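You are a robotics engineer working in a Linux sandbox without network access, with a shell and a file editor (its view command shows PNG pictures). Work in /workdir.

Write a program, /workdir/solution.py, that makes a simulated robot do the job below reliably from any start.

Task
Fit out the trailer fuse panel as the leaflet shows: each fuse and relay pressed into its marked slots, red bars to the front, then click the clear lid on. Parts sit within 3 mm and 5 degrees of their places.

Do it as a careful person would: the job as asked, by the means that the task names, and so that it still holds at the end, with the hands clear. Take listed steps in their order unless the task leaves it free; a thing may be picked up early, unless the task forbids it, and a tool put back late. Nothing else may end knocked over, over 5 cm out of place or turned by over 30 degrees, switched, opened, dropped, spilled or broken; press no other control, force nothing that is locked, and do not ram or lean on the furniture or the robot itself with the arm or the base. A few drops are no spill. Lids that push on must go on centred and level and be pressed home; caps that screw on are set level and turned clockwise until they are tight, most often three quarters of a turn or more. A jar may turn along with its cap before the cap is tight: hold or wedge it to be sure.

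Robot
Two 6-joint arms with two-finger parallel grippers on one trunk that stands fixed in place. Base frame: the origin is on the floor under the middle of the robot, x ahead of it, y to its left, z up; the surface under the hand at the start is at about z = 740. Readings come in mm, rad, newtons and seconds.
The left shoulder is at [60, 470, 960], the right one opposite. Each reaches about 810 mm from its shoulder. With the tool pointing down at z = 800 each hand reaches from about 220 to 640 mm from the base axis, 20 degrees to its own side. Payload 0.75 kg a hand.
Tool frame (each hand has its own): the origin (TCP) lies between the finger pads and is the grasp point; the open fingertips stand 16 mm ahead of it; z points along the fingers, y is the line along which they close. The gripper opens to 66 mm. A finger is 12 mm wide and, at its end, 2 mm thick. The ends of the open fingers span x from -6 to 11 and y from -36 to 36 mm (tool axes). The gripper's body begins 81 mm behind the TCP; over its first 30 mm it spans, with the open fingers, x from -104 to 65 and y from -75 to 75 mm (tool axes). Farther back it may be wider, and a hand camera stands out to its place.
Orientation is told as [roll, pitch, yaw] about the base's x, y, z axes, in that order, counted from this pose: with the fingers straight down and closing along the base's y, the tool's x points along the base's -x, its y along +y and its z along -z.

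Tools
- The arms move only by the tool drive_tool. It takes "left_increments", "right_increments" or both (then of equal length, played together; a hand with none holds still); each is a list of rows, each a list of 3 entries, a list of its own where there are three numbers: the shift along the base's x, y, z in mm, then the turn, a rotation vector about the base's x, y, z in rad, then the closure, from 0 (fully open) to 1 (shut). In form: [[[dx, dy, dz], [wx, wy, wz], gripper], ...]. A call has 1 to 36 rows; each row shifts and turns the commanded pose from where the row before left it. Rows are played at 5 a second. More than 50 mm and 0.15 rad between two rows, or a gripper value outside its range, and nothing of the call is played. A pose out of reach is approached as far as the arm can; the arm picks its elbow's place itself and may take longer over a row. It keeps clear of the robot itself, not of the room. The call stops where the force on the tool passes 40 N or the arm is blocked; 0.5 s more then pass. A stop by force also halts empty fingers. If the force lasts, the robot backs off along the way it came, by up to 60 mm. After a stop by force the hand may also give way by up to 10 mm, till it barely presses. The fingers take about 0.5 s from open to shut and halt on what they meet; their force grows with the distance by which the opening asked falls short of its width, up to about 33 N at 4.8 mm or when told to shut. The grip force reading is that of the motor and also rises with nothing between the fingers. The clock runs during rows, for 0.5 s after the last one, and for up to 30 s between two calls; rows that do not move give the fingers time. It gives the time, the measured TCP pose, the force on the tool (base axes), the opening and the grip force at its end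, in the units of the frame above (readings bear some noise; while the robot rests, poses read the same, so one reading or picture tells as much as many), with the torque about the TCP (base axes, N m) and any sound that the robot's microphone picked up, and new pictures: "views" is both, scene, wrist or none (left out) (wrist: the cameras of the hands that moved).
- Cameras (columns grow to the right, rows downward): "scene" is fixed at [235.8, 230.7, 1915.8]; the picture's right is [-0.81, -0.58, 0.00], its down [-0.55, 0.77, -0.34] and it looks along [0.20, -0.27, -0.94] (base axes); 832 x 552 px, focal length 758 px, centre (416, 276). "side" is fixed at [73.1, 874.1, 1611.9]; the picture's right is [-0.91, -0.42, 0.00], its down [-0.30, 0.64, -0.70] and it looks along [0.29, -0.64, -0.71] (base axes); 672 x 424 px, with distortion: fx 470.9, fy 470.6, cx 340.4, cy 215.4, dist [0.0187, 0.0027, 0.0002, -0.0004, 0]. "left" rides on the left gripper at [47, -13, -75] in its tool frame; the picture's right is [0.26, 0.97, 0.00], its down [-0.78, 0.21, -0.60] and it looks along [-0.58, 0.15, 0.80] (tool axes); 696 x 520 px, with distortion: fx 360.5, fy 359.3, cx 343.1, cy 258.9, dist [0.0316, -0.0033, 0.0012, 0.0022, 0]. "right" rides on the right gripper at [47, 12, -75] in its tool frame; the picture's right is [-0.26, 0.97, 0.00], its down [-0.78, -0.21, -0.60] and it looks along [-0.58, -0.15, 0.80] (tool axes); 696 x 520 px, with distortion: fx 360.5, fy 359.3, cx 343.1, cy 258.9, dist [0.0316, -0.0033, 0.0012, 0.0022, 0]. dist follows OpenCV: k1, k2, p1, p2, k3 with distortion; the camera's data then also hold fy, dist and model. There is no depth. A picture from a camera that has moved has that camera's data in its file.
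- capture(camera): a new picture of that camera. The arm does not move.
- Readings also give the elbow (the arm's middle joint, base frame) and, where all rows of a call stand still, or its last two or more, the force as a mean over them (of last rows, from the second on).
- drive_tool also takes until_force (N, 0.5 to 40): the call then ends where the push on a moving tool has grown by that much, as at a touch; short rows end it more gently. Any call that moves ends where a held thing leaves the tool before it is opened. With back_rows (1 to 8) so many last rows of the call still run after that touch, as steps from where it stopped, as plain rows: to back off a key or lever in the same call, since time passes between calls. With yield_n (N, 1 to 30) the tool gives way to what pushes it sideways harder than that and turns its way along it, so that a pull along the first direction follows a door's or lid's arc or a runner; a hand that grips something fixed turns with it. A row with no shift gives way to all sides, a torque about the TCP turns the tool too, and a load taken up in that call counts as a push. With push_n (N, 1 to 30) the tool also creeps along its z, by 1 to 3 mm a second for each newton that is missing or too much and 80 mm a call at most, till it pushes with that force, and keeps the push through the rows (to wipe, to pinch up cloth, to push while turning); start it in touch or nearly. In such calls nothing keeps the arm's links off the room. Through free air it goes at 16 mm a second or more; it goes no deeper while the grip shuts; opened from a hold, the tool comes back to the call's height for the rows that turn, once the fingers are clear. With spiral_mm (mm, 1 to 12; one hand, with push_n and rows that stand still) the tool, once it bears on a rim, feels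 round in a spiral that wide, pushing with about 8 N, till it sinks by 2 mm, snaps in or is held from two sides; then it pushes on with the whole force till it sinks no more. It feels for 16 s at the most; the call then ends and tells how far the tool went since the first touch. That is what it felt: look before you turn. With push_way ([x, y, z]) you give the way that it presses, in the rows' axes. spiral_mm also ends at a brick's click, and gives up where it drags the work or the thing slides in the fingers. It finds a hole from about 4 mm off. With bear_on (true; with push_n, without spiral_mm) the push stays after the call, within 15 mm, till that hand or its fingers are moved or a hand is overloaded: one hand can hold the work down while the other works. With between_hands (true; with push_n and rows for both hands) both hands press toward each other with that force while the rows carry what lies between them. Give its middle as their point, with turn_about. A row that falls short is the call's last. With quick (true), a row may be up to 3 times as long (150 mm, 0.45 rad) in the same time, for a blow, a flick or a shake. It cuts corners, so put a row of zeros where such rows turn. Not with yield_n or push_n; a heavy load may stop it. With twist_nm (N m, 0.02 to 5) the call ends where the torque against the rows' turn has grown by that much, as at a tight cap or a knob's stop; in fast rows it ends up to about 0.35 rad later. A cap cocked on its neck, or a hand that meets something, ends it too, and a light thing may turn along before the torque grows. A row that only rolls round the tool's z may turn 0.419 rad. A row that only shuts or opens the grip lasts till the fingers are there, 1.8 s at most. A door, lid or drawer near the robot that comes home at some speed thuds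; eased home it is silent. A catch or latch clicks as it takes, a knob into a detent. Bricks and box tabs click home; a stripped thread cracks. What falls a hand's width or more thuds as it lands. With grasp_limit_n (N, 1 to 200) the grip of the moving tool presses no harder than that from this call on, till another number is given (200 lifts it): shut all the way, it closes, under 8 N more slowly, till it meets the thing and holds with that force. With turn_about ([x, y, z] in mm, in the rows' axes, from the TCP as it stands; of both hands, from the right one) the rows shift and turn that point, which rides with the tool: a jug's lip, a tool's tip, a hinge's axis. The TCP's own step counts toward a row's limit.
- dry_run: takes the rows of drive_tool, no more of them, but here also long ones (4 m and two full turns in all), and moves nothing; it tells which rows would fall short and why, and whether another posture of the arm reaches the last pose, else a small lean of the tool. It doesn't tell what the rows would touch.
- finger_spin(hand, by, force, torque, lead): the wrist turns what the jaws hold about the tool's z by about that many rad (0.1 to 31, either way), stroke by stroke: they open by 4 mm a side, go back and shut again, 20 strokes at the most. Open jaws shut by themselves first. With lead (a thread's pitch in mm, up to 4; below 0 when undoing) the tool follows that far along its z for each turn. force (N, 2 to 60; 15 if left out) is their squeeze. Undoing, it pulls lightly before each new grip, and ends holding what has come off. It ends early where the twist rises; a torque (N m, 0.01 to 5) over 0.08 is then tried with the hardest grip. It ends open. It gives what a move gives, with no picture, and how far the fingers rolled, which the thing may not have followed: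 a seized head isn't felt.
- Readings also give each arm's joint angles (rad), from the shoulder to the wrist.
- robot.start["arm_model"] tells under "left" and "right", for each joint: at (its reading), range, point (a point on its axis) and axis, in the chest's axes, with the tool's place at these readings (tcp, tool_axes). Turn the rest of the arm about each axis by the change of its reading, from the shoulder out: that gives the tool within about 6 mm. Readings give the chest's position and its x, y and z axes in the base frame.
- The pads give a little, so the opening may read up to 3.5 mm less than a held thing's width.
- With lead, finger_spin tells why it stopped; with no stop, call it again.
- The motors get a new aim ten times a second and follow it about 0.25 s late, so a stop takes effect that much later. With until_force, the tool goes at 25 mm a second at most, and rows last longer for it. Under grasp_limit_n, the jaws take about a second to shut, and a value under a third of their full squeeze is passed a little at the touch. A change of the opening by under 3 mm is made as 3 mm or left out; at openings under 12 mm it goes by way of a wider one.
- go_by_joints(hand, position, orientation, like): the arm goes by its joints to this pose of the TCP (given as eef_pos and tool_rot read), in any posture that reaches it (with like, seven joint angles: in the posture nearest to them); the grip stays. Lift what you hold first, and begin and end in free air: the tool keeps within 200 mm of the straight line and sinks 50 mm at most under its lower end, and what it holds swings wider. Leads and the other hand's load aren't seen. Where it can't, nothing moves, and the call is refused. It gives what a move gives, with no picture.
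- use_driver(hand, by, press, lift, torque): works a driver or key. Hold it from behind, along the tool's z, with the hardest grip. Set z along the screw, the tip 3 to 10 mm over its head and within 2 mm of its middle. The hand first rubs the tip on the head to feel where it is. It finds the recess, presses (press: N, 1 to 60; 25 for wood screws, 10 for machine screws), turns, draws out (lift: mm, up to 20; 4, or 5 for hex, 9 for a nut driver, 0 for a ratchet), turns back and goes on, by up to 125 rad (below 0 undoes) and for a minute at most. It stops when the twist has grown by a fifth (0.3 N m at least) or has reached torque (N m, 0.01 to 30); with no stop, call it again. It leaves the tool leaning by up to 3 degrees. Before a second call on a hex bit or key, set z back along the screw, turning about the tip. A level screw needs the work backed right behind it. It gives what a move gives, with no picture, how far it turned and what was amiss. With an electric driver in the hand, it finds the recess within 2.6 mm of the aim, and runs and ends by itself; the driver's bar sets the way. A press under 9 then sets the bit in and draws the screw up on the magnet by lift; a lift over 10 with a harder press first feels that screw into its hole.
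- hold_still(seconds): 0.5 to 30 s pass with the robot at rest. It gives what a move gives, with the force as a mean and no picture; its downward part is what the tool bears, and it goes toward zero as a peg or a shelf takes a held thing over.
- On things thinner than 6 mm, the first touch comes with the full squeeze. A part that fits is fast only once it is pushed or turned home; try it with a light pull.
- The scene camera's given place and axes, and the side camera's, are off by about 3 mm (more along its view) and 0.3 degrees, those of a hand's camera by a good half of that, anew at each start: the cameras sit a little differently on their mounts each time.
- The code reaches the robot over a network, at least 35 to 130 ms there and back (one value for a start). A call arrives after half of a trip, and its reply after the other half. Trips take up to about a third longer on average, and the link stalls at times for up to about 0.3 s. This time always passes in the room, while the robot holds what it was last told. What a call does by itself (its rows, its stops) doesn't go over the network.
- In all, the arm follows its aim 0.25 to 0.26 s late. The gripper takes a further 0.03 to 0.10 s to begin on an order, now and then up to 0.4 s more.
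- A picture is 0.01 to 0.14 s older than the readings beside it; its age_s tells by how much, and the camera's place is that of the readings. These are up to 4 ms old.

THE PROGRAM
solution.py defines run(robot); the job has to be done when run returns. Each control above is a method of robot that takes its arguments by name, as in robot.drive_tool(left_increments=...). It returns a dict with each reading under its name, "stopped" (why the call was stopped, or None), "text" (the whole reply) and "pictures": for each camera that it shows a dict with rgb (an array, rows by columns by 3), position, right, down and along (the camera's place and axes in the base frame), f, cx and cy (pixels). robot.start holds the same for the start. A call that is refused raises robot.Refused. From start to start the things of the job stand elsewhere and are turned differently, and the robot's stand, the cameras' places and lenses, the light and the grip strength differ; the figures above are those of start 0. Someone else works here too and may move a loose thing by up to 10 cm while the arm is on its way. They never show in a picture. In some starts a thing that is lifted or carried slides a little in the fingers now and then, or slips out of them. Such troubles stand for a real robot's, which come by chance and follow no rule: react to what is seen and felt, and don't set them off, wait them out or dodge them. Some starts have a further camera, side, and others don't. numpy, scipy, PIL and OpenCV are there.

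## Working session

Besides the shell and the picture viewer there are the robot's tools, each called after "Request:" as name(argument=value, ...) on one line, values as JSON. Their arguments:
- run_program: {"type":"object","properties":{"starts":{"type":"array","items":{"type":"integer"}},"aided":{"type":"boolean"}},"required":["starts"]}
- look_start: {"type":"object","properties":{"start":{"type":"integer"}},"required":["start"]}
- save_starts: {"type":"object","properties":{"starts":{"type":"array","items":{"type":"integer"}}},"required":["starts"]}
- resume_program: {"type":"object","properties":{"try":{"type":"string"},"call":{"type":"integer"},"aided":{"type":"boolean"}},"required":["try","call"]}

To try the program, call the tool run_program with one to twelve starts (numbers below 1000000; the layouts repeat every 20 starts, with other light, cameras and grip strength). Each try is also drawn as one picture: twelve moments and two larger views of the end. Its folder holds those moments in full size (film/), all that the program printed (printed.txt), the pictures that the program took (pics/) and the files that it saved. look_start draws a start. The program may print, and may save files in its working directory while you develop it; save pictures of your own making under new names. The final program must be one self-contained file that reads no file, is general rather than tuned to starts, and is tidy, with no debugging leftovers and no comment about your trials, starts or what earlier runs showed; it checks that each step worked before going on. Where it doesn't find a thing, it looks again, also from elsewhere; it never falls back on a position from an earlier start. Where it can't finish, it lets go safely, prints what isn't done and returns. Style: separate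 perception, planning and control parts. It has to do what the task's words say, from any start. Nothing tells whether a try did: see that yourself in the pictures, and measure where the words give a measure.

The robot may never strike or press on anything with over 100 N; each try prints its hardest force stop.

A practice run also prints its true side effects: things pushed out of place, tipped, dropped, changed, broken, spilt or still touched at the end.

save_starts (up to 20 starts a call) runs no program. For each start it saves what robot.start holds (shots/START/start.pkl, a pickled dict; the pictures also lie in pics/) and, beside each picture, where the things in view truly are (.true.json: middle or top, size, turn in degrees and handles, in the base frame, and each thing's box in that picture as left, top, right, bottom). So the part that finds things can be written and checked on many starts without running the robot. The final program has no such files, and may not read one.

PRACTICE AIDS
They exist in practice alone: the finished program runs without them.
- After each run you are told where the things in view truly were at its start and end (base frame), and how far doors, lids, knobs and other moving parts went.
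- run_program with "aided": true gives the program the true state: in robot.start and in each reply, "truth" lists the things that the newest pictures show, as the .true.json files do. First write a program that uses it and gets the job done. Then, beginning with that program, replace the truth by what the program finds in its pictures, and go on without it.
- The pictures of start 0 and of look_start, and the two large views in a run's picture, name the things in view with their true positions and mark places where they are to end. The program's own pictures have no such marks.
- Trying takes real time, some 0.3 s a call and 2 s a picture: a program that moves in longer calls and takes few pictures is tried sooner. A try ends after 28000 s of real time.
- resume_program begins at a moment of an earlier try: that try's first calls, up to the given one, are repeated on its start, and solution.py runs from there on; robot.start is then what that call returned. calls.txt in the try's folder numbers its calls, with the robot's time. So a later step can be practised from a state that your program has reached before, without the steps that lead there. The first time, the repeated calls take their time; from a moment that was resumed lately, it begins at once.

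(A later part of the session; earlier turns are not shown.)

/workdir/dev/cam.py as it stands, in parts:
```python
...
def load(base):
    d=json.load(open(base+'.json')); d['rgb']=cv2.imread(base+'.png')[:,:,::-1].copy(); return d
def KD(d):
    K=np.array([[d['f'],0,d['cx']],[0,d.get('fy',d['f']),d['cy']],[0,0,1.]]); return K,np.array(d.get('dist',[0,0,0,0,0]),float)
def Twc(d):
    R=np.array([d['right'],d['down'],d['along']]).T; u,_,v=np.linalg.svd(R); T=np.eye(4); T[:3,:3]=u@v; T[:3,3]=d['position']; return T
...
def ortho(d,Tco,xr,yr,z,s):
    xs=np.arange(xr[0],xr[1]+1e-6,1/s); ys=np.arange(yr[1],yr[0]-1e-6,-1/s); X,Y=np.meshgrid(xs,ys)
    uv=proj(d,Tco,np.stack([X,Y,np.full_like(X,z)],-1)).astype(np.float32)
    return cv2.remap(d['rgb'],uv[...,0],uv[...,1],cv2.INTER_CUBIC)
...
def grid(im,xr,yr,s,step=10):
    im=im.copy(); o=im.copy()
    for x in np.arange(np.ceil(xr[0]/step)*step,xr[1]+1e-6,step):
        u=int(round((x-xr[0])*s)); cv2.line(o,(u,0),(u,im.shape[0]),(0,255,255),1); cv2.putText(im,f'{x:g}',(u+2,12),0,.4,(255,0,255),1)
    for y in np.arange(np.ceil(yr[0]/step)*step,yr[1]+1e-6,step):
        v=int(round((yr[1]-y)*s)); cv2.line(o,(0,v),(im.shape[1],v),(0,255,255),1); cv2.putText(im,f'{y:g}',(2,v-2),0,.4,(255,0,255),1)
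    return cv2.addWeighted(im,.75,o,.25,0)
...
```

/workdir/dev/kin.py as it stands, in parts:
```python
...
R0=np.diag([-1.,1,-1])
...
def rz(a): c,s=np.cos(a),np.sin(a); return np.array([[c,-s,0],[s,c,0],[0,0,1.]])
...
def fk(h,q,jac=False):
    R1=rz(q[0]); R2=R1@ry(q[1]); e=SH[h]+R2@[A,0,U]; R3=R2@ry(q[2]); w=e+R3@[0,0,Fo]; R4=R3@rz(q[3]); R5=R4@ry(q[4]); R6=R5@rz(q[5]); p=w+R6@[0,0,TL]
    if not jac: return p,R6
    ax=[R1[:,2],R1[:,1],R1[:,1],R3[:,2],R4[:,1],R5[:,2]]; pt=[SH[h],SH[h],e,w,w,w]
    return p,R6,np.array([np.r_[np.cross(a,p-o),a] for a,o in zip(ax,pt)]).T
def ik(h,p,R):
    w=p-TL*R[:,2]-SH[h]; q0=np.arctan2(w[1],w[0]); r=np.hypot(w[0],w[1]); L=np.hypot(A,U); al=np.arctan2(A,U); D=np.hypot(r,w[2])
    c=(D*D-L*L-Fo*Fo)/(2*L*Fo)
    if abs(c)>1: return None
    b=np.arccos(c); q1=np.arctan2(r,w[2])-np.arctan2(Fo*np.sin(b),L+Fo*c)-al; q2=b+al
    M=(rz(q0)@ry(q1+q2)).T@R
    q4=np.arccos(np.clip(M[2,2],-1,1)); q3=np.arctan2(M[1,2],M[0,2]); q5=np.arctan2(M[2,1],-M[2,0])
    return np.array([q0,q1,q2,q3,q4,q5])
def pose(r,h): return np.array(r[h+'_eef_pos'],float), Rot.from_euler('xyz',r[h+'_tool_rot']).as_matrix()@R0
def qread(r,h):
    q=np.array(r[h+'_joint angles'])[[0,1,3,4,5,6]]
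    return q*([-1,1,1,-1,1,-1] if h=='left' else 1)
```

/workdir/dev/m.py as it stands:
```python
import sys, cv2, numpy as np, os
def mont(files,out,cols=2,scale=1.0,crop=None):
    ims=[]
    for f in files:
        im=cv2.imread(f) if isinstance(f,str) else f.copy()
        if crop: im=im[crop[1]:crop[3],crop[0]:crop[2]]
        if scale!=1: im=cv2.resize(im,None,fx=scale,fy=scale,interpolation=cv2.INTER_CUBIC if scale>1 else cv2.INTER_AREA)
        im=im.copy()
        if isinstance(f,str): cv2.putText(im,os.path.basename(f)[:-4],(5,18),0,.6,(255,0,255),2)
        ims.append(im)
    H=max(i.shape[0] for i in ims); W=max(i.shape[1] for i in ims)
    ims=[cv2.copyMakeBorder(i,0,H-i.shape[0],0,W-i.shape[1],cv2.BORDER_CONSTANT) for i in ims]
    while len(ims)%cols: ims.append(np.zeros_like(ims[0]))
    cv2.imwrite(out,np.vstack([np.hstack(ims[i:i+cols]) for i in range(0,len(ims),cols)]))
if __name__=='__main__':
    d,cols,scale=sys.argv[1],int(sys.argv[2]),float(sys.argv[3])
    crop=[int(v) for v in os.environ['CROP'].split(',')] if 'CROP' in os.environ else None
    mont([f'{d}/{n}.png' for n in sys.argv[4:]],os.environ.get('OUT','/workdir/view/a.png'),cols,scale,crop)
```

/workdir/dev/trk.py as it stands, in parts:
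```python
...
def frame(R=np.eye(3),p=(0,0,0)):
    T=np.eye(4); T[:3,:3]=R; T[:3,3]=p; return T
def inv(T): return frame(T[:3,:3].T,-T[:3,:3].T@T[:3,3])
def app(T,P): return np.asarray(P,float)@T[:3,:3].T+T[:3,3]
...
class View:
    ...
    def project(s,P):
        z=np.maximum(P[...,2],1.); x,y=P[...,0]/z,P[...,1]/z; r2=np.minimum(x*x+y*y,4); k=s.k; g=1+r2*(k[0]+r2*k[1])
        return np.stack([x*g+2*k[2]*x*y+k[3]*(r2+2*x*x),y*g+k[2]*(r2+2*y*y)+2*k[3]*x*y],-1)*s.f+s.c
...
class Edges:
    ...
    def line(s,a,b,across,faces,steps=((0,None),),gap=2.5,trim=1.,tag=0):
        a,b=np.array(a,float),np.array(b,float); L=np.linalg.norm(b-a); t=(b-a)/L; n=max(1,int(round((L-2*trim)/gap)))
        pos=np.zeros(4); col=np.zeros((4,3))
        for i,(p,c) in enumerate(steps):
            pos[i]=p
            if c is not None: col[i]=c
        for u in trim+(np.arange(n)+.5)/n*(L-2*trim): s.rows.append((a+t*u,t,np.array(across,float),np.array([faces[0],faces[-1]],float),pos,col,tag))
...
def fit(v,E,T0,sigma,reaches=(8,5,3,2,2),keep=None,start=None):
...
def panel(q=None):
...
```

View /workdir/view/a.png

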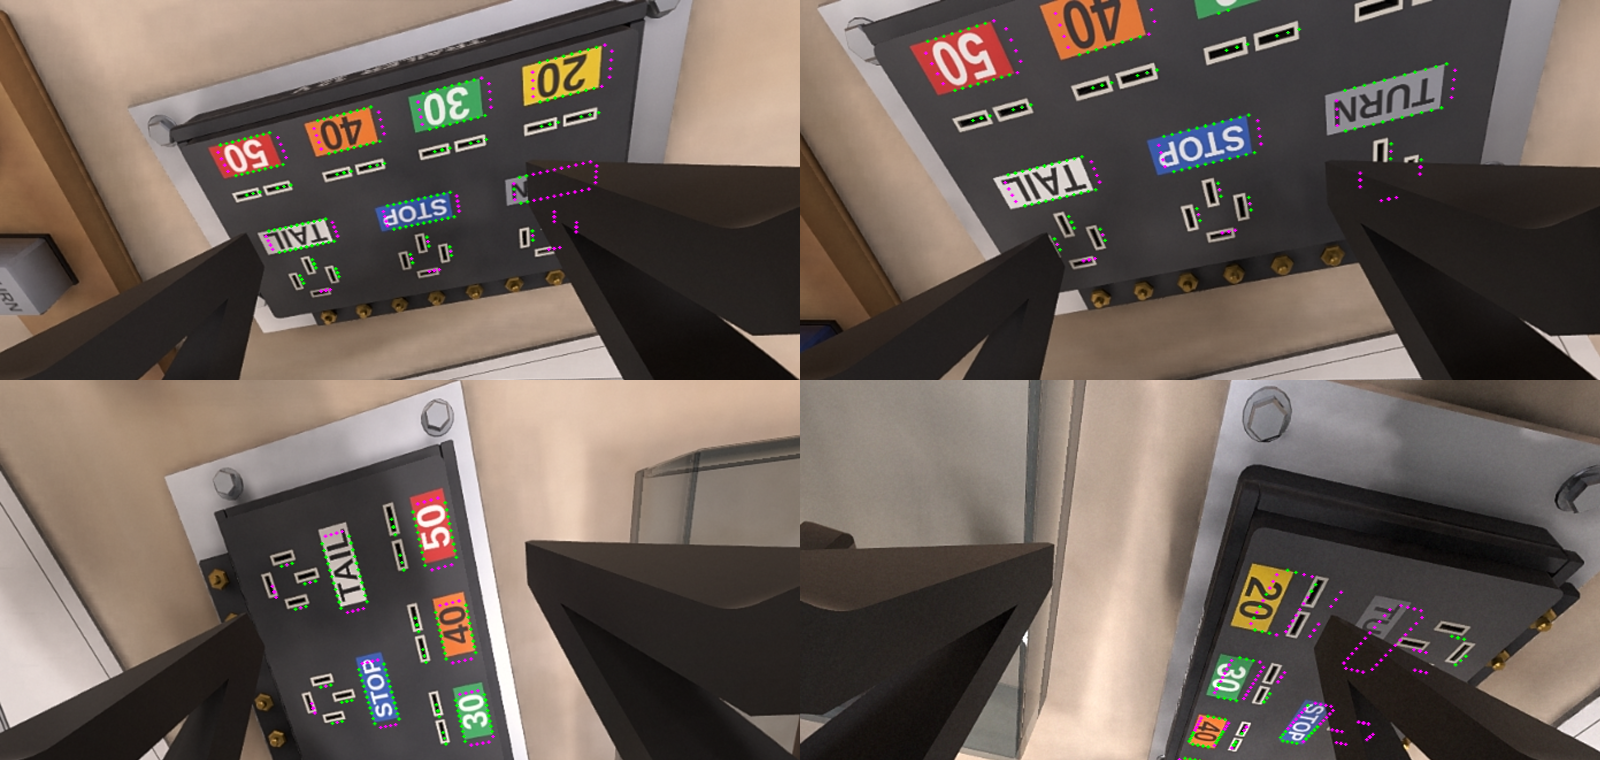

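```bash
cd /workdir; cat > dev/t7.py <<'E'
import sys; sys.path.insert(0,'/workdir/dev')
from trk import *
import cam
from m import mont
np.set_printoptions(precision=2,suppress=True,linewidth=200)
def pnp(v,d,obj,uv):
    K,D=cam.KD(d); ok,rv,tv=cv2.solvePnP(np.array(obj,float),np.array(uv,float),K,D,flags=cv2.SOLVEPNP_SQPNP); return frame(Rot.from_rotvec(rv.ravel()).as_matrix(),tv.ravel())
def wire(im,v,T,lo,hi,s,x0,y0,col=(0,255,0)):
    import itertools
    C=np.array(list(itertools.product(*zip(lo,hi))),float); uv=(v.project(app(T,C))-[x0,y0]+.5)*s-.5
    for a in range(8):
        for b in (1,2,4):
            if not a&b: cv2.line(im,tuple((uv[a]*16).astype(int).tolist()),tuple((uv[a|b]*16).astype(int).tolist()),col,1,cv2.LINE_AA,4)
def crop(v,x0,y0,w,h,s): return cv2.resize(v.rgb[y0:y0+h,x0:x0+w,::-1],None,fx=s,fy=s,interpolation=cv2.INTER_CUBIC)
ims=[]
for n,c in (('020_right',(270,85)),('019_right',(270,75)),('061_left',(440,150)),('059_left',(265,100)),('060_left',(270,100)),('021_right',(270,85))):
    d=cam.load('runs/003_start3/pics/'+n); v=View(d); ims.append(crop(v,*c,150 if n!='061_left' else 250,160,3.4 if n!='061_left' else 2.04))
mont(ims,'view/a.png',3)
E
python3 dev/t7.py
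```

```text
(no output)
```

View /workdir/view/a.png

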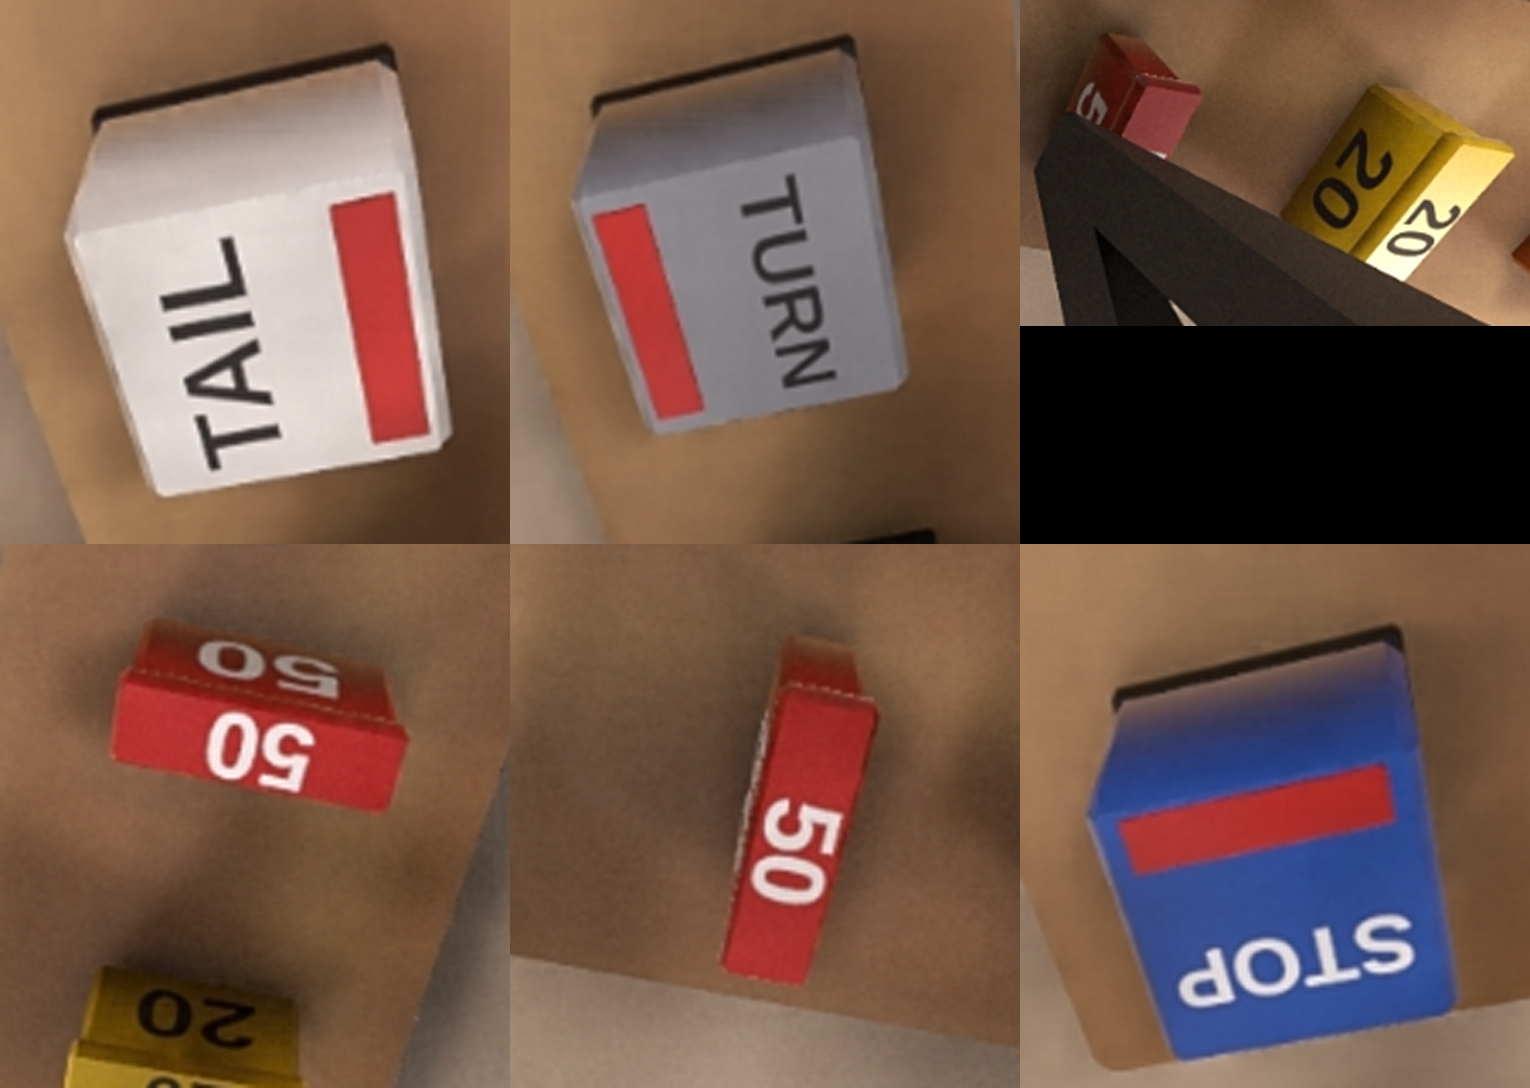

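```bash
cd /workdir; cat > solution.py <<'E'
import sys, pickle
sys.path.insert(0,'/workdir/dev')
from kin import *
def run(robot):
    log=[]
    cmd={h:pose(robot.start,h) for h in('left','right')}
    def path(h,poses,g,views,tag,**kw):
        rows=[]
        for p,R in poses:
            p0,Rc=cmd[h]; rows.append([list(p-p0),list(Rot.from_matrix(R@Rc.T).as_rotvec()),g]); cmd[h]=(p,R)
        r=robot.drive_tool(**{h+'_increments':rows},views=views,**kw)
        if r['stopped']: print(tag,r['stopped'])
        log.append((tag,h,cmd[h],dict(r))); return r
    def ori(yaw=0,pitch=0,roll=0): return Rot.from_euler('z',yaw,degrees=True).as_matrix()@Rot.from_euler('xy',[roll,pitch],degrees=True).as_matrix()@R0
    def go(h,p,R,g=0.,views='none',tag='go'):
        p=np.array(p,float); p0,Rc=cmd[h]; w=Rot.from_matrix(R@Rc.T).as_rotvec()
        n=int(max(1,np.ceil(np.linalg.norm(p-p0)/30),np.ceil(np.linalg.norm(w)/0.12)))
        return path(h,[(p0+(p-p0)*k/n,Rot.from_rotvec(w*k/n).as_matrix()@Rc) for k in range(1,n+1)],g,views,tag)
    go('left',[461,60,1150],ori(-90,-90),views='scene',tag='prof')
    go('left',[461,60,1150],ori(-90,-90),g=1,views='scene',tag='prof')
    go('left',[461,60,1150],Rot.from_euler('y',90,degrees=True).as_matrix()@ori(-90,-90),views='scene',tag='prof')
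    go('left',[461,60,1150],Rot.from_euler('y',90,degrees=True).as_matrix()@ori(-90,-90),g=1,views='scene',tag='prof')
    go('left',[350,300,1050],ori(-45,-20))
    h='right'
    go(h,[430,-70,860],ori(10,-15),views='wrist')
    q0=ik(h,*cmd[h]); s=np.array([3,4,3,8,3,4])*1e-3
    for i,k in enumerate([-4,-8]+list(range(-7,9))+list(range(7,-9,-1))):
        path(h,[fk(h,q0+k*s)],0.,'wrist' if i%2 else 'none','sweep')
    # decaying shake
    path(h,[fk(h,q0+a*s) for a in (10,10,-8,-8,6,6,-4,-4,3,3,-2,-2,1,1,0,0)],0.,'wrist','shake')
    for lean,x in ((-30,440),(0,437)):
        go(h,[x,-60,830],ori(0,lean),g=1,views='wrist',tag='pre')
        for z in list(range(800,750,-4)):
            r=path(h,[(np.array([x,-60.,z]),ori(0,lean))]*3,1.,'wrist' if z%8==0 else 'none','push')
            if r['stopped'] or np.linalg.norm(r[h+'_ft_force'])>27: break
        go(h,[x,-60,830],ori(0,lean),g=1,views='wrist',tag='post')
    pickle.dump(log,open('log.pkl','wb'))
E
```

```text
(no output)
```

Request:
run_program(starts=[3], aided=true)

```text
start 3: the program crashed; ended at 44 s after 41 calls; force stops 0; side effects: none; picture: runs/004_start3/film.png
truly, at the start (base frame, mm): plug-in relay middle [440.0, -211.0, 767.0], turned -13.0 degrees; plug-in relay middle [503.0, -225.0, 767.0], turned -103.0 degrees; plug-in relay middle [378.0, -197.0, 767.0], turned 167.0 degrees; maxi fuse middle [466.0, 222.0, 765.0], turned -61.0 degrees; maxi fuse middle [385.0, 178.0, 765.0], turned -61.0 degrees; maxi fuse middle [507.0, 244.0, 765.0], turned -61.0 degrees; maxi fuse middle [426.0, 200.0, 765.0], turned -61.0 degrees; clear panel lid middle [297.0, 2.0, 770.0], turned -99.0 degrees; wooden fuse block middle [446.0, 211.0, 750.0], turned -61.0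 degrees; banded short socket middle [360.0, 385.0, 759.0], turned -61.0 degrees; wooden relay block middle [440.0, -211.0, 750.0], turned -103.0 degrees; banded short socket middle [435.0, 380.0, 759.0], turned -77.0 degrees; banded deep socket middle [520.0, 380.0, 778.0], turned -109.0 degrees; banded short socket middle [370.0, 450.0, 759.0], turned -135.0 degrees; banded short socket middle [445.0, 445.0, 759.0], turned -93.0 degrees; fuse panel leaflet middle [682.0, -89.0, 873.0], turned -83.0 degrees
truly, at the end (base frame, mm): plug-in relay middle [440.0, -211.0, 767.0], turned -13.0 degrees; plug-in relay middle [503.0, -225.0, 767.0], turned -103.0 degrees; plug-in relay middle [378.0, -197.0, 767.0], turned 167.0 degrees; maxi fuse middle [466.0, 222.0, 765.0], turned -61.0 degrees; maxi fuse middle [385.0, 178.0, 765.0], turned -61.0 degrees; maxi fuse middle [507.0, 244.0, 765.0], turned -61.0 degrees; maxi fuse middle [426.0, 200.0, 765.0], turned -61.0 degrees; clear panel lid middle [297.0, 2.0, 770.0], turned -99.0 degrees; wooden relay block middle [440.0, -211.0, 750.0], turned -103.0 degrees; fuse panel leaflet middle [682.0, -89.0, 873.0], turned -83.0 degrees; banded short socket middle [360.0, 385.0, 759.0], turned -61.0 degrees; wooden fuse block middle [446.0, 211.0, 750.0], turned -61.0 degrees; banded short socket middle [435.0, 380.0, 759.0], turned -77.0 degrees; banded short socket middle [370.0, 450.0, 759.0], turned -135.0 degrees; banded deep socket middle [520.0, 380.0, 778.0], turned -109.0 degrees; banded short socket middle [445.0, 445.0, 759.0], turned -93.0 degrees
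Traceback (most recent call last):
  File "solution.py", line 30, in run
    path(h,[fk(h,q0+a*s) for a in (10,10,-8,-8,6,6,-4,-4,3,3,-2,-2,1,1,0,0)],0.,'wrist','shake')
    ~~~~^^^^^^^^^^^^^^^^^^^^^^^^^^^^^^^^^^^^^^^^^^^^^^^^^^^^^^^^^^^^^^^^^^^^^^^^^^^^^^^^^^^^^^^^
  File "solution.py", line 11, in path
    r=robot.drive_tool(**{h+'_increments':rows},views=views,**kw)
Refused: row 1 steps farther than a row can; nothing moved
```

```bash
cd /workdir; sed -i 's/for a in (10,10,-8,-8,6,6,-4,-4,3,3,-2,-2,1,1,0,0)/for a in (0,6,6,0,-5,-5,4,4,-3,-3,2,2,-1,-1,0,0)/' solution.py; cat > dev/t8.py <<'E'
import sys; sys.path.insert(0,'/workdir/dev')
from cam import *
from kin import R0
from m import mont
import glob
fs=sorted(glob.glob('runs/004_start3/pics/*scene.png'))[1:5]
R1=Rot.from_euler('z',-90,degrees=True).as_matrix()@Rot.from_euler('xy',[0,-90],degrees=True).as_matrix()@R0
ims=[]
for i,f in enumerate(fs):
    d=load(f[:-4]); R=R1 if i<2 else Rot.from_euler('y',90,degrees=True).as_matrix()@R1
    a=R[:,1] if i<2 else R[:,0]; b=R[:,2]
    W=np.eye(4); W[:3,0]=b; W[:3,1]=a; W[:3,2]=np.cross(b,a); W[:3,3]=[461,60,1150]
    xr,yr=(-240,40),((-110,110) if i<2 else (-150,100))
    ims.append(grid(ortho(d,np.linalg.inv(Twc(d))@W,xr,yr,0,2.6),xr,yr,2.6,20)[:,:,::-1])
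mont(ims,'view/a.png',2)
E
python3 dev/t8.py
```

```text
(no output)
```

View /workdir/view/a.png

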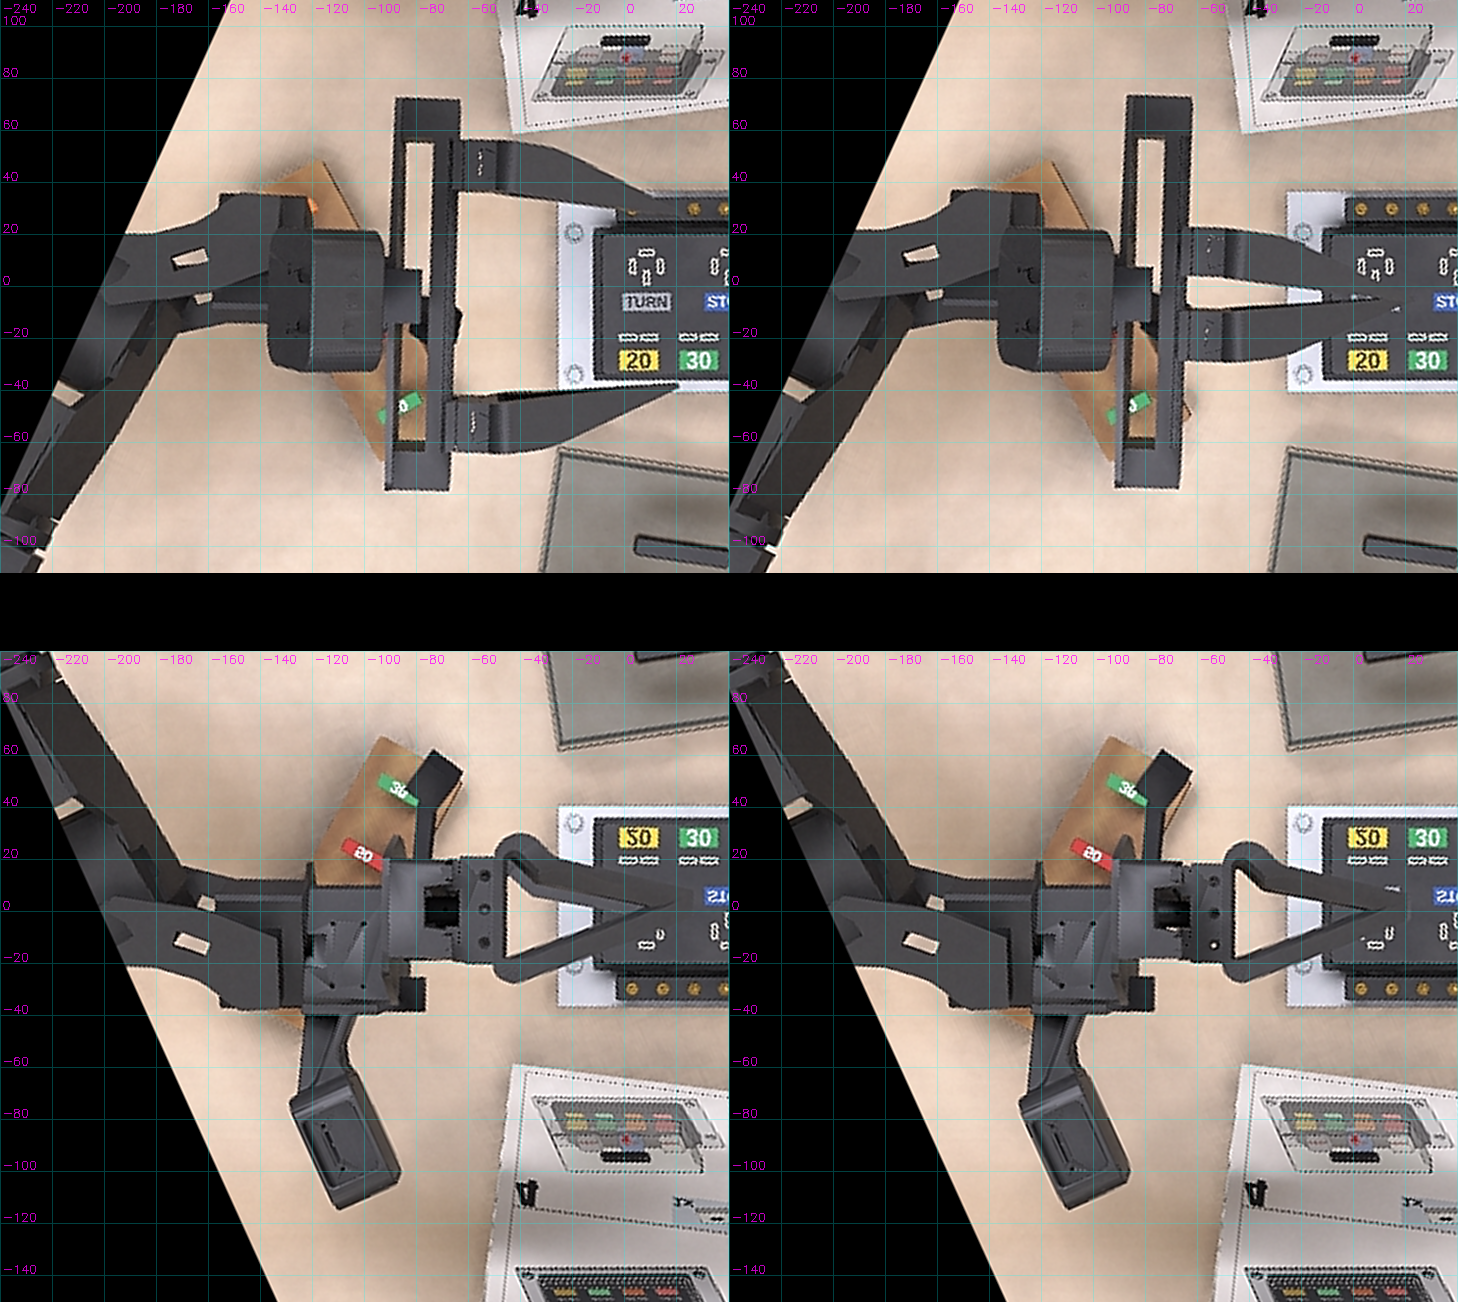

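Request:
run_program(starts=[3], aided=true)

```text
start 3: the program ran to its end; ended at 74 s after 63 calls; force stops 0; side effects: none; picture: runs/005_start3/film.png
truly, at the start (base frame, mm): plug-in relay middle [440.0, -211.0, 767.0], turned -13.0 degrees; plug-in relay middle [503.0, -225.0, 767.0], turned -103.0 degrees; plug-in relay middle [378.0, -197.0, 767.0], turned 167.0 degrees; maxi fuse middle [466.0, 222.0, 765.0], turned -61.0 degrees; maxi fuse middle [385.0, 178.0, 765.0], turned -61.0 degrees; maxi fuse middle [507.0, 244.0, 765.0], turned -61.0 degrees; maxi fuse middle [426.0, 200.0, 765.0], turned -61.0 degrees; clear panel lid middle [297.0, 2.0, 770.0], turned -99.0 degrees; wooden fuse block middle [446.0, 211.0, 750.0], turned -61.0 degrees; banded short socket middle [360.0, 385.0, 759.0], turned -61.0 degrees; wooden relay block middle [440.0, -211.0, 750.0], turned -103.0 degrees; banded short socket middle [435.0, 380.0, 759.0], turned -77.0 degrees; banded deep socket middle [520.0, 380.0, 778.0], turned -109.0 degrees; banded short socket middle [370.0, 450.0, 759.0], turned -135.0 degrees; banded short socket middle [445.0, 445.0, 759.0], turned -93.0 degrees; fuse panel leaflet middle [682.0, -89.0, 873.0], turned -83.0 degrees
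truly, at the end (base frame, mm): plug-in relay middle [440.0, -211.0, 767.0], turned -13.0 degrees; plug-in relay middle [503.0, -225.0, 767.0], turned -103.0 degrees; plug-in relay middle [378.0, -197.0, 767.0], turned 167.0 degrees; maxi fuse middle [466.0, 222.0, 765.0], turned -61.0 degrees; maxi fuse middle [385.0, 178.0, 765.0], turned -61.0 degrees; maxi fuse middle [507.0, 244.0, 765.0], turned -61.0 degrees; maxi fuse middle [426.0, 200.0, 765.0], turned -61.0 degrees; clear panel lid middle [297.0, 2.0, 770.0], turned -99.0 degrees; wooden relay block middle [440.0, -211.0, 750.0], turned -103.0 degrees; fuse panel leaflet middle [682.0, -89.0, 873.0], turned -83.0 degrees; wooden fuse block middle [446.0, 211.0, 750.0], turned -61.0 degrees; banded short socket middle [360.0, 385.0, 759.0], turned -61.0 degrees; banded short socket middle [435.0, 380.0, 759.0], turned -77.0 degrees; banded short socket middle [370.0, 450.0, 759.0], turned -135.0 degrees; banded deep socket middle [520.0, 380.0, 778.0], turned -109.0 degrees; banded short socket middle [445.0, 445.0, 759.0], turned -93.0 degrees
```

```bash
cd /workdir; cat > dev/t9.py <<'E'
import sys; sys.path.insert(0,'/workdir/dev')
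from kin import *
from trk import *
import pickle
np.set_printoptions(precision=1,suppress=True,linewidth=220)
log=pickle.load(open('runs/005_start3/log.pkl','rb')); E=panel()
W=frame(Rot.from_euler('xyz',[-1.5,2,-91.4],degrees=True).as_matrix(),(445,-31,773.5)); Wt=frame(rz(-np.pi/2),(450,-30,770))
qc0=None
for tag,h,(pc,Rc),r in log:
    if h!='right': continue
    p,R=pose(r,h); q=ik(h,p,R); qr=qread(r,h); qc=ik(h,pc,Rc)
    if qc0 is None: qc0=qc
    s=''
    if 'right' in r.get('pictures',{}):
        v=View(r['pictures']['right']); best=None
        for dx,dy in ((0,0),(3,0),(-3,0),(0,3),(0,-3),(6,0),(-6,0)):
            T,res=fit(v,E,inv(v.pose)@W@frame(p=(dx,dy,0)),[10]*3+[.1]*3,reaches=(10,6,4,2,2)); sc=res['good'].sum()
            if best is None or sc>best[0]: best=(sc,T)
        W=v.pose@best[1]; Tt=Wt@inv(W)@frame(R,p); qt=ik(h,Tt[:3,3],Tt[:3,:3]); s=f'{best[0]} true-read {(qt-q)*1e3}'+(f' {Tt[:3,3]}' if tag!='sweep' else '')
    if tag=='sweep': print('cmd %4.1f'%((qc-qc0)[0]/3e-3),(q-qc0)*1e3,np.array(r['right_ft_force']),s)
    else: print(tag,pc[2].round(),p,(qc-q)*1e3,np.array(r.get('right_mean force',r['right_ft_force'])),np.array(r['right_torque'])*10,s)
E
python3 dev/t9.py
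```

```text
go 860.0 [422.2 -76.9 855.2] [  1.9  21.  -52.3 -14.   20.6  -0.9] [-3.9 -4.1  0.7] [ 0.3  0.6 -0.7] 249 true-read [ 11.6  24.3 -36.  -41.3  20.5  -7.4] [426.5 -73.1 854. ]
cmd -4.0 [-13.  -17.8  37.4 -17.3 -31.6 -21. ] [-1.9 -1.9 -1.4] 
cmd -8.0 [-29.2 -21.1  19.8 -44.3 -43.4 -43.6] [ 0.3 -0.1 -1.9] 132 true-read [ -7.2  40.1 -70.8  11.   47.  -57.1]
cmd -7.0 [-28.6 -21.   13.6 -47.4 -37.  -40.5] [-0.8 -1.6 -1.3] 
cmd -6.0 [-28.8 -21.3  12.8 -34.3 -36.4 -41.9] [-0.3 -0.3 -1.6] 132 true-read [ -9.2  43.2 -78.1  13.4  53.8 -61.1]
cmd -5.0 [-25.5 -20.7  12.  -26.1 -32.8 -38.8] [-0.1 -0.9 -0.1] 
cmd -4.0 [-21.9 -20.5  11.3 -19.8 -33.2 -37.1] [0.7 1.9 0.3] 134 true-read [ -7.9  40.4 -73.4   8.5  51.  -56.6]
cmd -3.0 [-16.3 -21.4  17.9 -17.6 -31.4 -23.4] [2.5 1.2 0.4] 
cmd -2.0 [-14.3 -21.1  17.8  -5.7 -21.7 -23.3] [-0.1 -0.3  1.3] 149 true-read [ 12.8  24.  -34.2 -45.6  17.3  -3.3]
cmd -1.0 [ -8.1 -20.   17.5  -2.6 -16.8 -10.2] [0.5 0.1 0.6] 
cmd -0.0 [ -7.7 -16.1  23.3   8.8 -17.1 -10.6] [0.8 1.2 0.3] 193 true-read [ 11.8  24.6 -36.1 -43.4  19.2  -5.5]
cmd  1.0 [ -7.1 -11.6  24.2  18.  -13.7  -9.3] [-0.7 -1.2  1.5] 
cmd  2.0 [ -2.4  -9.7  27.3  18.2 -12.2  -7.9] [1.2 0.7 1.4] 230 true-read [ 10.9  24.1 -34.1 -42.4  17.1  -7.2]
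cmd  3.0 [ 1.4 -5.8 29.8 26.1 -3.2  1.2] [-0.1  0.4  1.4] 
cmd  4.0 [ 3.5 -4.3 36.8 36.4 -6.8  0.9] [2.  1.1 1.1] 241 true-read [ 10.3  24.6 -35.2 -41.2  19.1  -7.5]
cmd  5.0 [ 5.1  1.3 40.6 45.8 -2.2  6.5] [-1.1 -0.4  0.6] 
cmd  6.0 [ 7.9  6.6 42.2 57.4  3.4  5.9] [ 0.  -0.2  0.8] 221 true-read [  9.9  28.1 -42.3 -38.5  26.   -9.8]
cmd  7.0 [16.  13.  42.8 56.4  5.4 22.1] [ 0.  -0.1  0.5] 
cmd  8.0 [17.7 18.1 43.2 67.5 13.1 22.4] [0.1 0.4 0.5] 212 true-read [  9.1  26.7 -40.5 -38.8  25.  -10.4]
cmd  7.0 [17.1 17.9 43.9 71.9 12.9 18.6] [-1.3 -1.2  0.7] 
cmd  6.0 [17.1 18.9 43.  64.6  3.2 17.5] [1.6 2.5 0.6] 216 true-read [  9.4  26.5 -39.6 -39.   24.9  -9.7]
cmd  5.0 [16.9 20.  40.2 55.4 10.5 13.3] [-0.3  0.1 -1.2] 
cmd  4.0 [12.4 18.6 42.1 48.2  3.2 12.9] [-1.3 -0.6 -0.8] 219 true-read [  9.3  27.8 -41.6 -38.4  25.3 -10.8]
cmd  3.0 [11.5 18.2 38.4 37.1  2.8  9.6] [-1.4 -1.4 -1.9] 
cmd  2.0 [ 8.3 18.1 36.5 29.4 -4.4  3.7] [ 0.4  1.5 -2.8] 218 true-read [  9.8  27.3 -41.4 -38.3  25.  -10.8]
cmd  1.0 [ 3.9 14.3 36.3 21.5 -4.9 -3.6] [ 0.7  0.2 -2.7] 
cmd -0.0 [ 2.3 11.3 31.7 14.8 -9.6 -2.5] [ 0.6  0.  -1. ] 237 true-read [ 10.7  25.2 -35.8 -41.7  18.5  -7.4]
cmd -1.0 [ -2.4  11.7  21.9  10.   -8.3 -10.6] [-0.8 -1.1 -2.5] 
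cmd -2.0 [ -7.    1.6  21.4   3.1 -15.4 -18.7] [ 1.   1.6 -2.2] 209 true-read [ 11.9  24.7 -34.7 -43.5  18.   -5.5]
cmd -3.0 [ -9.    1.1  16.9  -6.  -15.1 -24. ] [ 0.8  0.9 -1.7] 
cmd -4.0 [ -9.9  -1.5  12.4 -18.8 -16.7 -24.6] [ 0.3  2.  -2.2] 167 true-read [ 12.2  26.1 -37.6 -41.9  21.   -5.6]
cmd -5.0 [-12.2  -5.8  14.2 -26.6 -18.9 -25.6] [-0.2  0.2 -2.7] 
cmd -6.0 [-15.  -11.4  12.3 -30.8 -25.5 -30.1] [-1.5 -0.5 -2.4] 134 true-read [ -6.9  38.9 -69.2   5.9  46.5 -54.8]
cmd -7.0 [-17.8 -16.3   8.7 -45.4 -31.2 -33.4] [ 1.2  1.7 -1.5] 
cmd -8.0 [-23.1 -16.7   4.9 -49.6 -30.3 -36. ] [-0.1 -0.9 -2.3] 132 true-read [ -8.   41.3 -74.   11.6  49.  -59.8]
shake 860.0 [424.5 -73.7 849.8] [ -0.1  -1.  -32.1  -8.8  19.6   0.8] [-0.2  1.1 -0.6] [-0.3 -0.4 -0.2] 241 true-read [ 10.8  24.7 -34.8 -41.8  18.   -7.5] [429.1 -70.2 848.1]
pre 830.0 [437.9 -63.2 831.2] [  3.4  19.3 -31.6  -0.1  23.1   1.4] [0.8 0.8 1.5] [-0.5  0.4 -0.2] 144 true-read [  6.6  19.6 -35.2 -24.7  18.6 -27.2] [442.5 -57.8 832.8]
push 800.0 [437.8 -64.4 802.2] [  2.9  22.3 -36.1   7.9  21.1  -2.8] [0.9 0.9 1.4] [-0.4  0.5  0.2] 199 true-read [  7.9  19.8 -32.8 -32.8  16.1 -21.1] [442.5 -58.7 803.3]
push 796.0 [437.3 -65.2 797.7] [  3.1  22.9 -38.6   7.1  20.4  -1.1] [-0.2 -0.8  1.3] [-0.3  0.1 -0.1] 
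push 792.0 [437.8 -64.3 794.1] [  3.3  22.7 -37.7   8.7  24.2  -0.2] [0.6 0.1 1.4] [-0.3  0.7 -0.1] 195 true-read [  8.2  19.6 -33.4 -32.2  16.2 -22. ] [442.4 -58.2 795.4]
push 788.0 [437.8 -64.4 790.4] [  2.9  22.6 -36.4   8.8  21.   -0.1] [0.4 0.6 1.4] [-0.3  0.  -0.5] 
push 784.0 [437.3 -65.2 786.8] [  3.2  25.1 -39.3   6.7  19.6   4.2] [-2.9 -2.9  4.3] [0.1 0.6 0.7] 183 true-read [  8.1  19.4 -32.8 -32.5  16.2 -22. ] [441.9 -59.2 788. ]
push 780.0 [437.5 -65.  786.7] [  1.8  31.9 -38.8   8.3  12.3   2.1] [-6.5 -6.6  9.6] [-0.7  1.3  0.4] 
push 776.0 [437.7 -64.9 786.6] [  0.4  39.3 -40.   11.9   6.4  -2.8] [-8.3 -7.7 14.9] [-2.   1.9 -0.1] 181 true-read [  8.8  18.3 -30.9 -33.8  15.3 -20. ] [441.9 -58.9 787.9]
push 772.0 [437.8 -64.7 786.4] [ -1.1  46.4 -40.6  13.8   0.1  -2.8] [-11.9 -11.4  20.1] [-1.7  2.6  0.4] 
push 768.0 [438.1 -64.3 786.5] [ -1.9  53.9 -40.2  12.8  -6.1   0.5] [-15.  -14.9  25. ] [-2.7  3.3  0.7] 182 true-read [  8.7  17.7 -30.2 -34.4  15.4 -19.6] [442.3 -58.3 788.1]
post 830.0 [433.4 -68.8 815.4] [  0.6  -1.9 -47.5   9.8  25.2  -8.1] [ 0.2  0.6 -2.3] [ 0.6  0.  -0.2] 191 true-read [  7.9  21.4 -34.2 -34.1  15.7 -20.2] [438.5 -62.9 816.4]
pre 830.0 [432.8 -64.7 827.1] [ -0.8  21.4 -51.2   2.8  26.9  -4.6] [-4.9 -4.7  0. ] [-0.1 -0.1 -0.4] 208 true-read [ 12.1  27.8 -41.9 -47.7  19.8  -2.7] [437.6 -63.1 824. ]
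push 800.0 [433.3 -61.8 803.5] [ -1.6  29.2 -44.9  -3.4  25.    2.6] [0.7 0.8 1.3] [-0.6  0.2 -0.4] 174 true-read [ 10.9  28.5 -44.2 -43.7  23.5  -4.6] [437.7 -60.2 800.3]
push 796.0 [433.4 -61.8 798.7] [ -0.9  26.6 -42.7  -5.   24.1   3.8] [-0.  -0.2  1.5] [-0.8  0.4 -0.7] 
push 792.0 [433.2 -62.  794.9] [ -0.9  28.  -45.   -5.   24.9   2.9] [0.7 0.8 1.6] [-0.7 -0.1 -0.3] 157 true-read [ 11.2  28.5 -44.4 -43.4  23.1  -4.4] [437.5 -60.2 791.7]
push 788.0 [433.1 -62.5 790.9] [ -0.5  29.8 -48.6  -5.   26.7   3.4] [1.  1.4 1.8] [-0.2  0.1 -0.6] 
push 784.0 [432.9 -62.9 787.3] [ -0.2  29.9 -47.4  -5.1  22.7   3.7] [-1.1 -1.3  4.3] [-0.4  0.8 -0.2] 137 true-read [ 10.8  28.1 -43.2 -42.4  22.3  -5. ] [437.1 -61.1 783.9]
push 780.0 [432.9 -62.9 787.2] [ -0.2  36.2 -46.1  -5.1  15.1   4.7] [-4.9 -5.1  8.4] [-0.4  0.   0.2] 
push 776.0 [433.  -62.8 787.1] [ -0.2  42.1 -44.   -5.1   7.    4.7] [-4.  -3.5 12.7] [-2.4  2.5  0.1] 136 true-read [ 11.   27.5 -42.4 -42.4  21.9  -4.9] [437.  -61.1 783.8]
push 772.0 [433.1 -62.8 787.1] [  0.4  49.8 -44.9  -6.6   1.7   5.9] [-7.5 -8.6 17.1] [-1.4  2.4  0.4] 
push 768.0 [433.2 -62.7 787. ] [  0.5  55.9 -43.3  -6.6  -6.1   7.9] [-10.5 -10.9  22.1] [-1.9  3.2  0.5] 137 true-read [ 10.8  26.3 -41.1 -43.1  21.7  -4.9] [437.3 -61.2 784. ]
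post 830.0 [429.1 -67.1 813.9] [  0.7  -3.3 -50.1  -7.2  21.1   6.1] [-0.6 -0.4 -2.7] [ 0.  -0.6  0. ] 178 true-read [ 10.3  29.6 -45.  -42.6  21.8  -6.1] [434.  -65.5 810.5]
```

```bash
cd /workdir; cat >> dev/kin.py <<'E'
def qfuse(r,h):
    q=qread(r,h); p,R=pose(r,h); pf,Rf,J=fk(h,q,True)
    e=np.r_[p-pf,Rot.from_matrix(R@Rf.T).as_rotvec()]; W=np.diag(1/np.array([.12]*3+[.002]*3)**2)
    return q+np.linalg.solve(J.T@W@J+np.eye(6)/.0006**2,J.T@W@e)
def plot(series,f,size=(500,330),cols=3):
    import cv2
    ims=[]
    for name,curves in series:
        im=np.full((size[1],size[0],3),255,np.uint8); X=np.concatenate([c[0] for c in curves]); Y=np.concatenate([c[1] for c in curves])
        for k,(x,y) in enumerate(curves):
            P=np.c_[40+(np.array(x)-X.min())/max(np.ptp(X),1e-9)*(size[0]-50),size[1]-25-(np.array(y)-Y.min())/max(np.ptp(Y),1e-9)*(size[1]-50)].astype(np.int32)
            c=[(200,0,0),(0,0,220),(0,150,0),(0,150,200)][k%4]; cv2.polylines(im,[P],False,c,1,cv2.LINE_AA)
            for p in P: cv2.circle(im,tuple(p.tolist()),2,c,-1)
        cv2.putText(im,f'{name} x {X.min():.1f}..{X.max():.1f} y {Y.min():.1f}..{Y.max():.1f}',(5,15),0,.5,(0,0,0),1); ims.append(im)
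    from m import mont
    mont(ims,f,cols)
E
cat > dev/t10.py <<'E'
import sys; sys.path.insert(0,'/workdir/dev')
from kin import *
import pickle
np.set_printoptions(precision=1,suppress=True,linewidth=220)
log=pickle.load(open('runs/005_start3/log.pkl','rb'))
L=[(ik(h,*c),qfuse(r,h),qread(r,h),r) for tag,h,c,r in log if tag=='sweep']
C=np.array([l[0] for l in L]);Q=np.array([l[1] for l in L]);Qr=np.array([l[2] for l in L]); c0=C.mean(0)
plot([(f'j{j}',[((C[:,j]-c0[j])*1e3,(Q[:,j]-c0[j])*1e3),((C[:,j]-c0[j])*1e3,(Qr[:,j]-c0[j])*1e3)]) for j in range(6)],'view/a.png')
for l in L[:8]: print(np.array(fk('right',l[2])[0])-pose(l[3],'right')[0], l[3]['pictures'].get('right',{}).get('position'))
E
python3 dev/t10.py
```

```text
[ 0.1 -0.3 -0.2] None
[ 0.4 -0.5  0.1] [379.8 -82.7 924.6]
[ 0.2 -0.4 -0.3] None
[-0.4  0.8 -0. ] [379.3 -81.1 926.8]
[ 0.5 -0.2  0.1] None
[ 0.2 -0.3 -0. ] [375.3 -77.7 926.9]
[ 0.3 -0.5 -0.1] None
[-0.4  0.4  0. ] [369.4 -76.  925.8]
```

View /workdir/view/a.png

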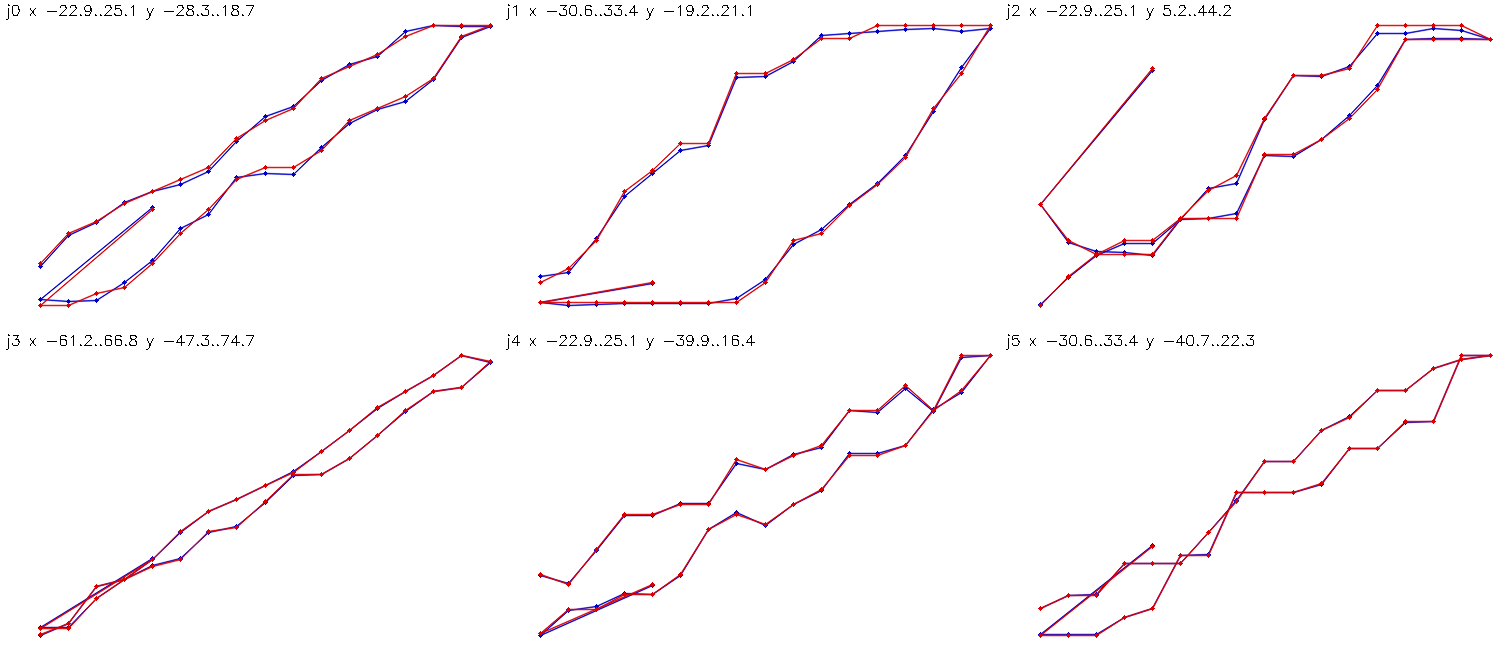

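```bash
cd /workdir; cat > dev/t10.py <<'E'
import sys; sys.path.insert(0,'/workdir/dev')
from kin import *
import pickle
np.set_printoptions(precision=1,suppress=True,linewidth=220)
log=pickle.load(open('runs/005_start3/log.pkl','rb'))
L=[(c,fk(h,qfuse(r,h))) for tag,h,c,r in log if tag=='sweep'][1:]
def six(c): return np.r_[c[0],Rot.from_matrix(c[1]@R0.T).as_euler('xyz')*1e3]
def rv(c): return np.r_[c[0],Rot.from_matrix(c[1]@R0.T).as_rotvec()*1e3]
C=np.array([six(l[0]) for l in L]);Q=np.array([six(l[1]) for l in L])
k=np.r_[np.arange(17),np.arange(15,-1,-1)]
plot([(f'{j}',[(k,C[:,j]),(k,Q[:,j])]) for j in range(6)],'view/a.png')
E
python3 dev/t10.py
```

```text
(no output)
```

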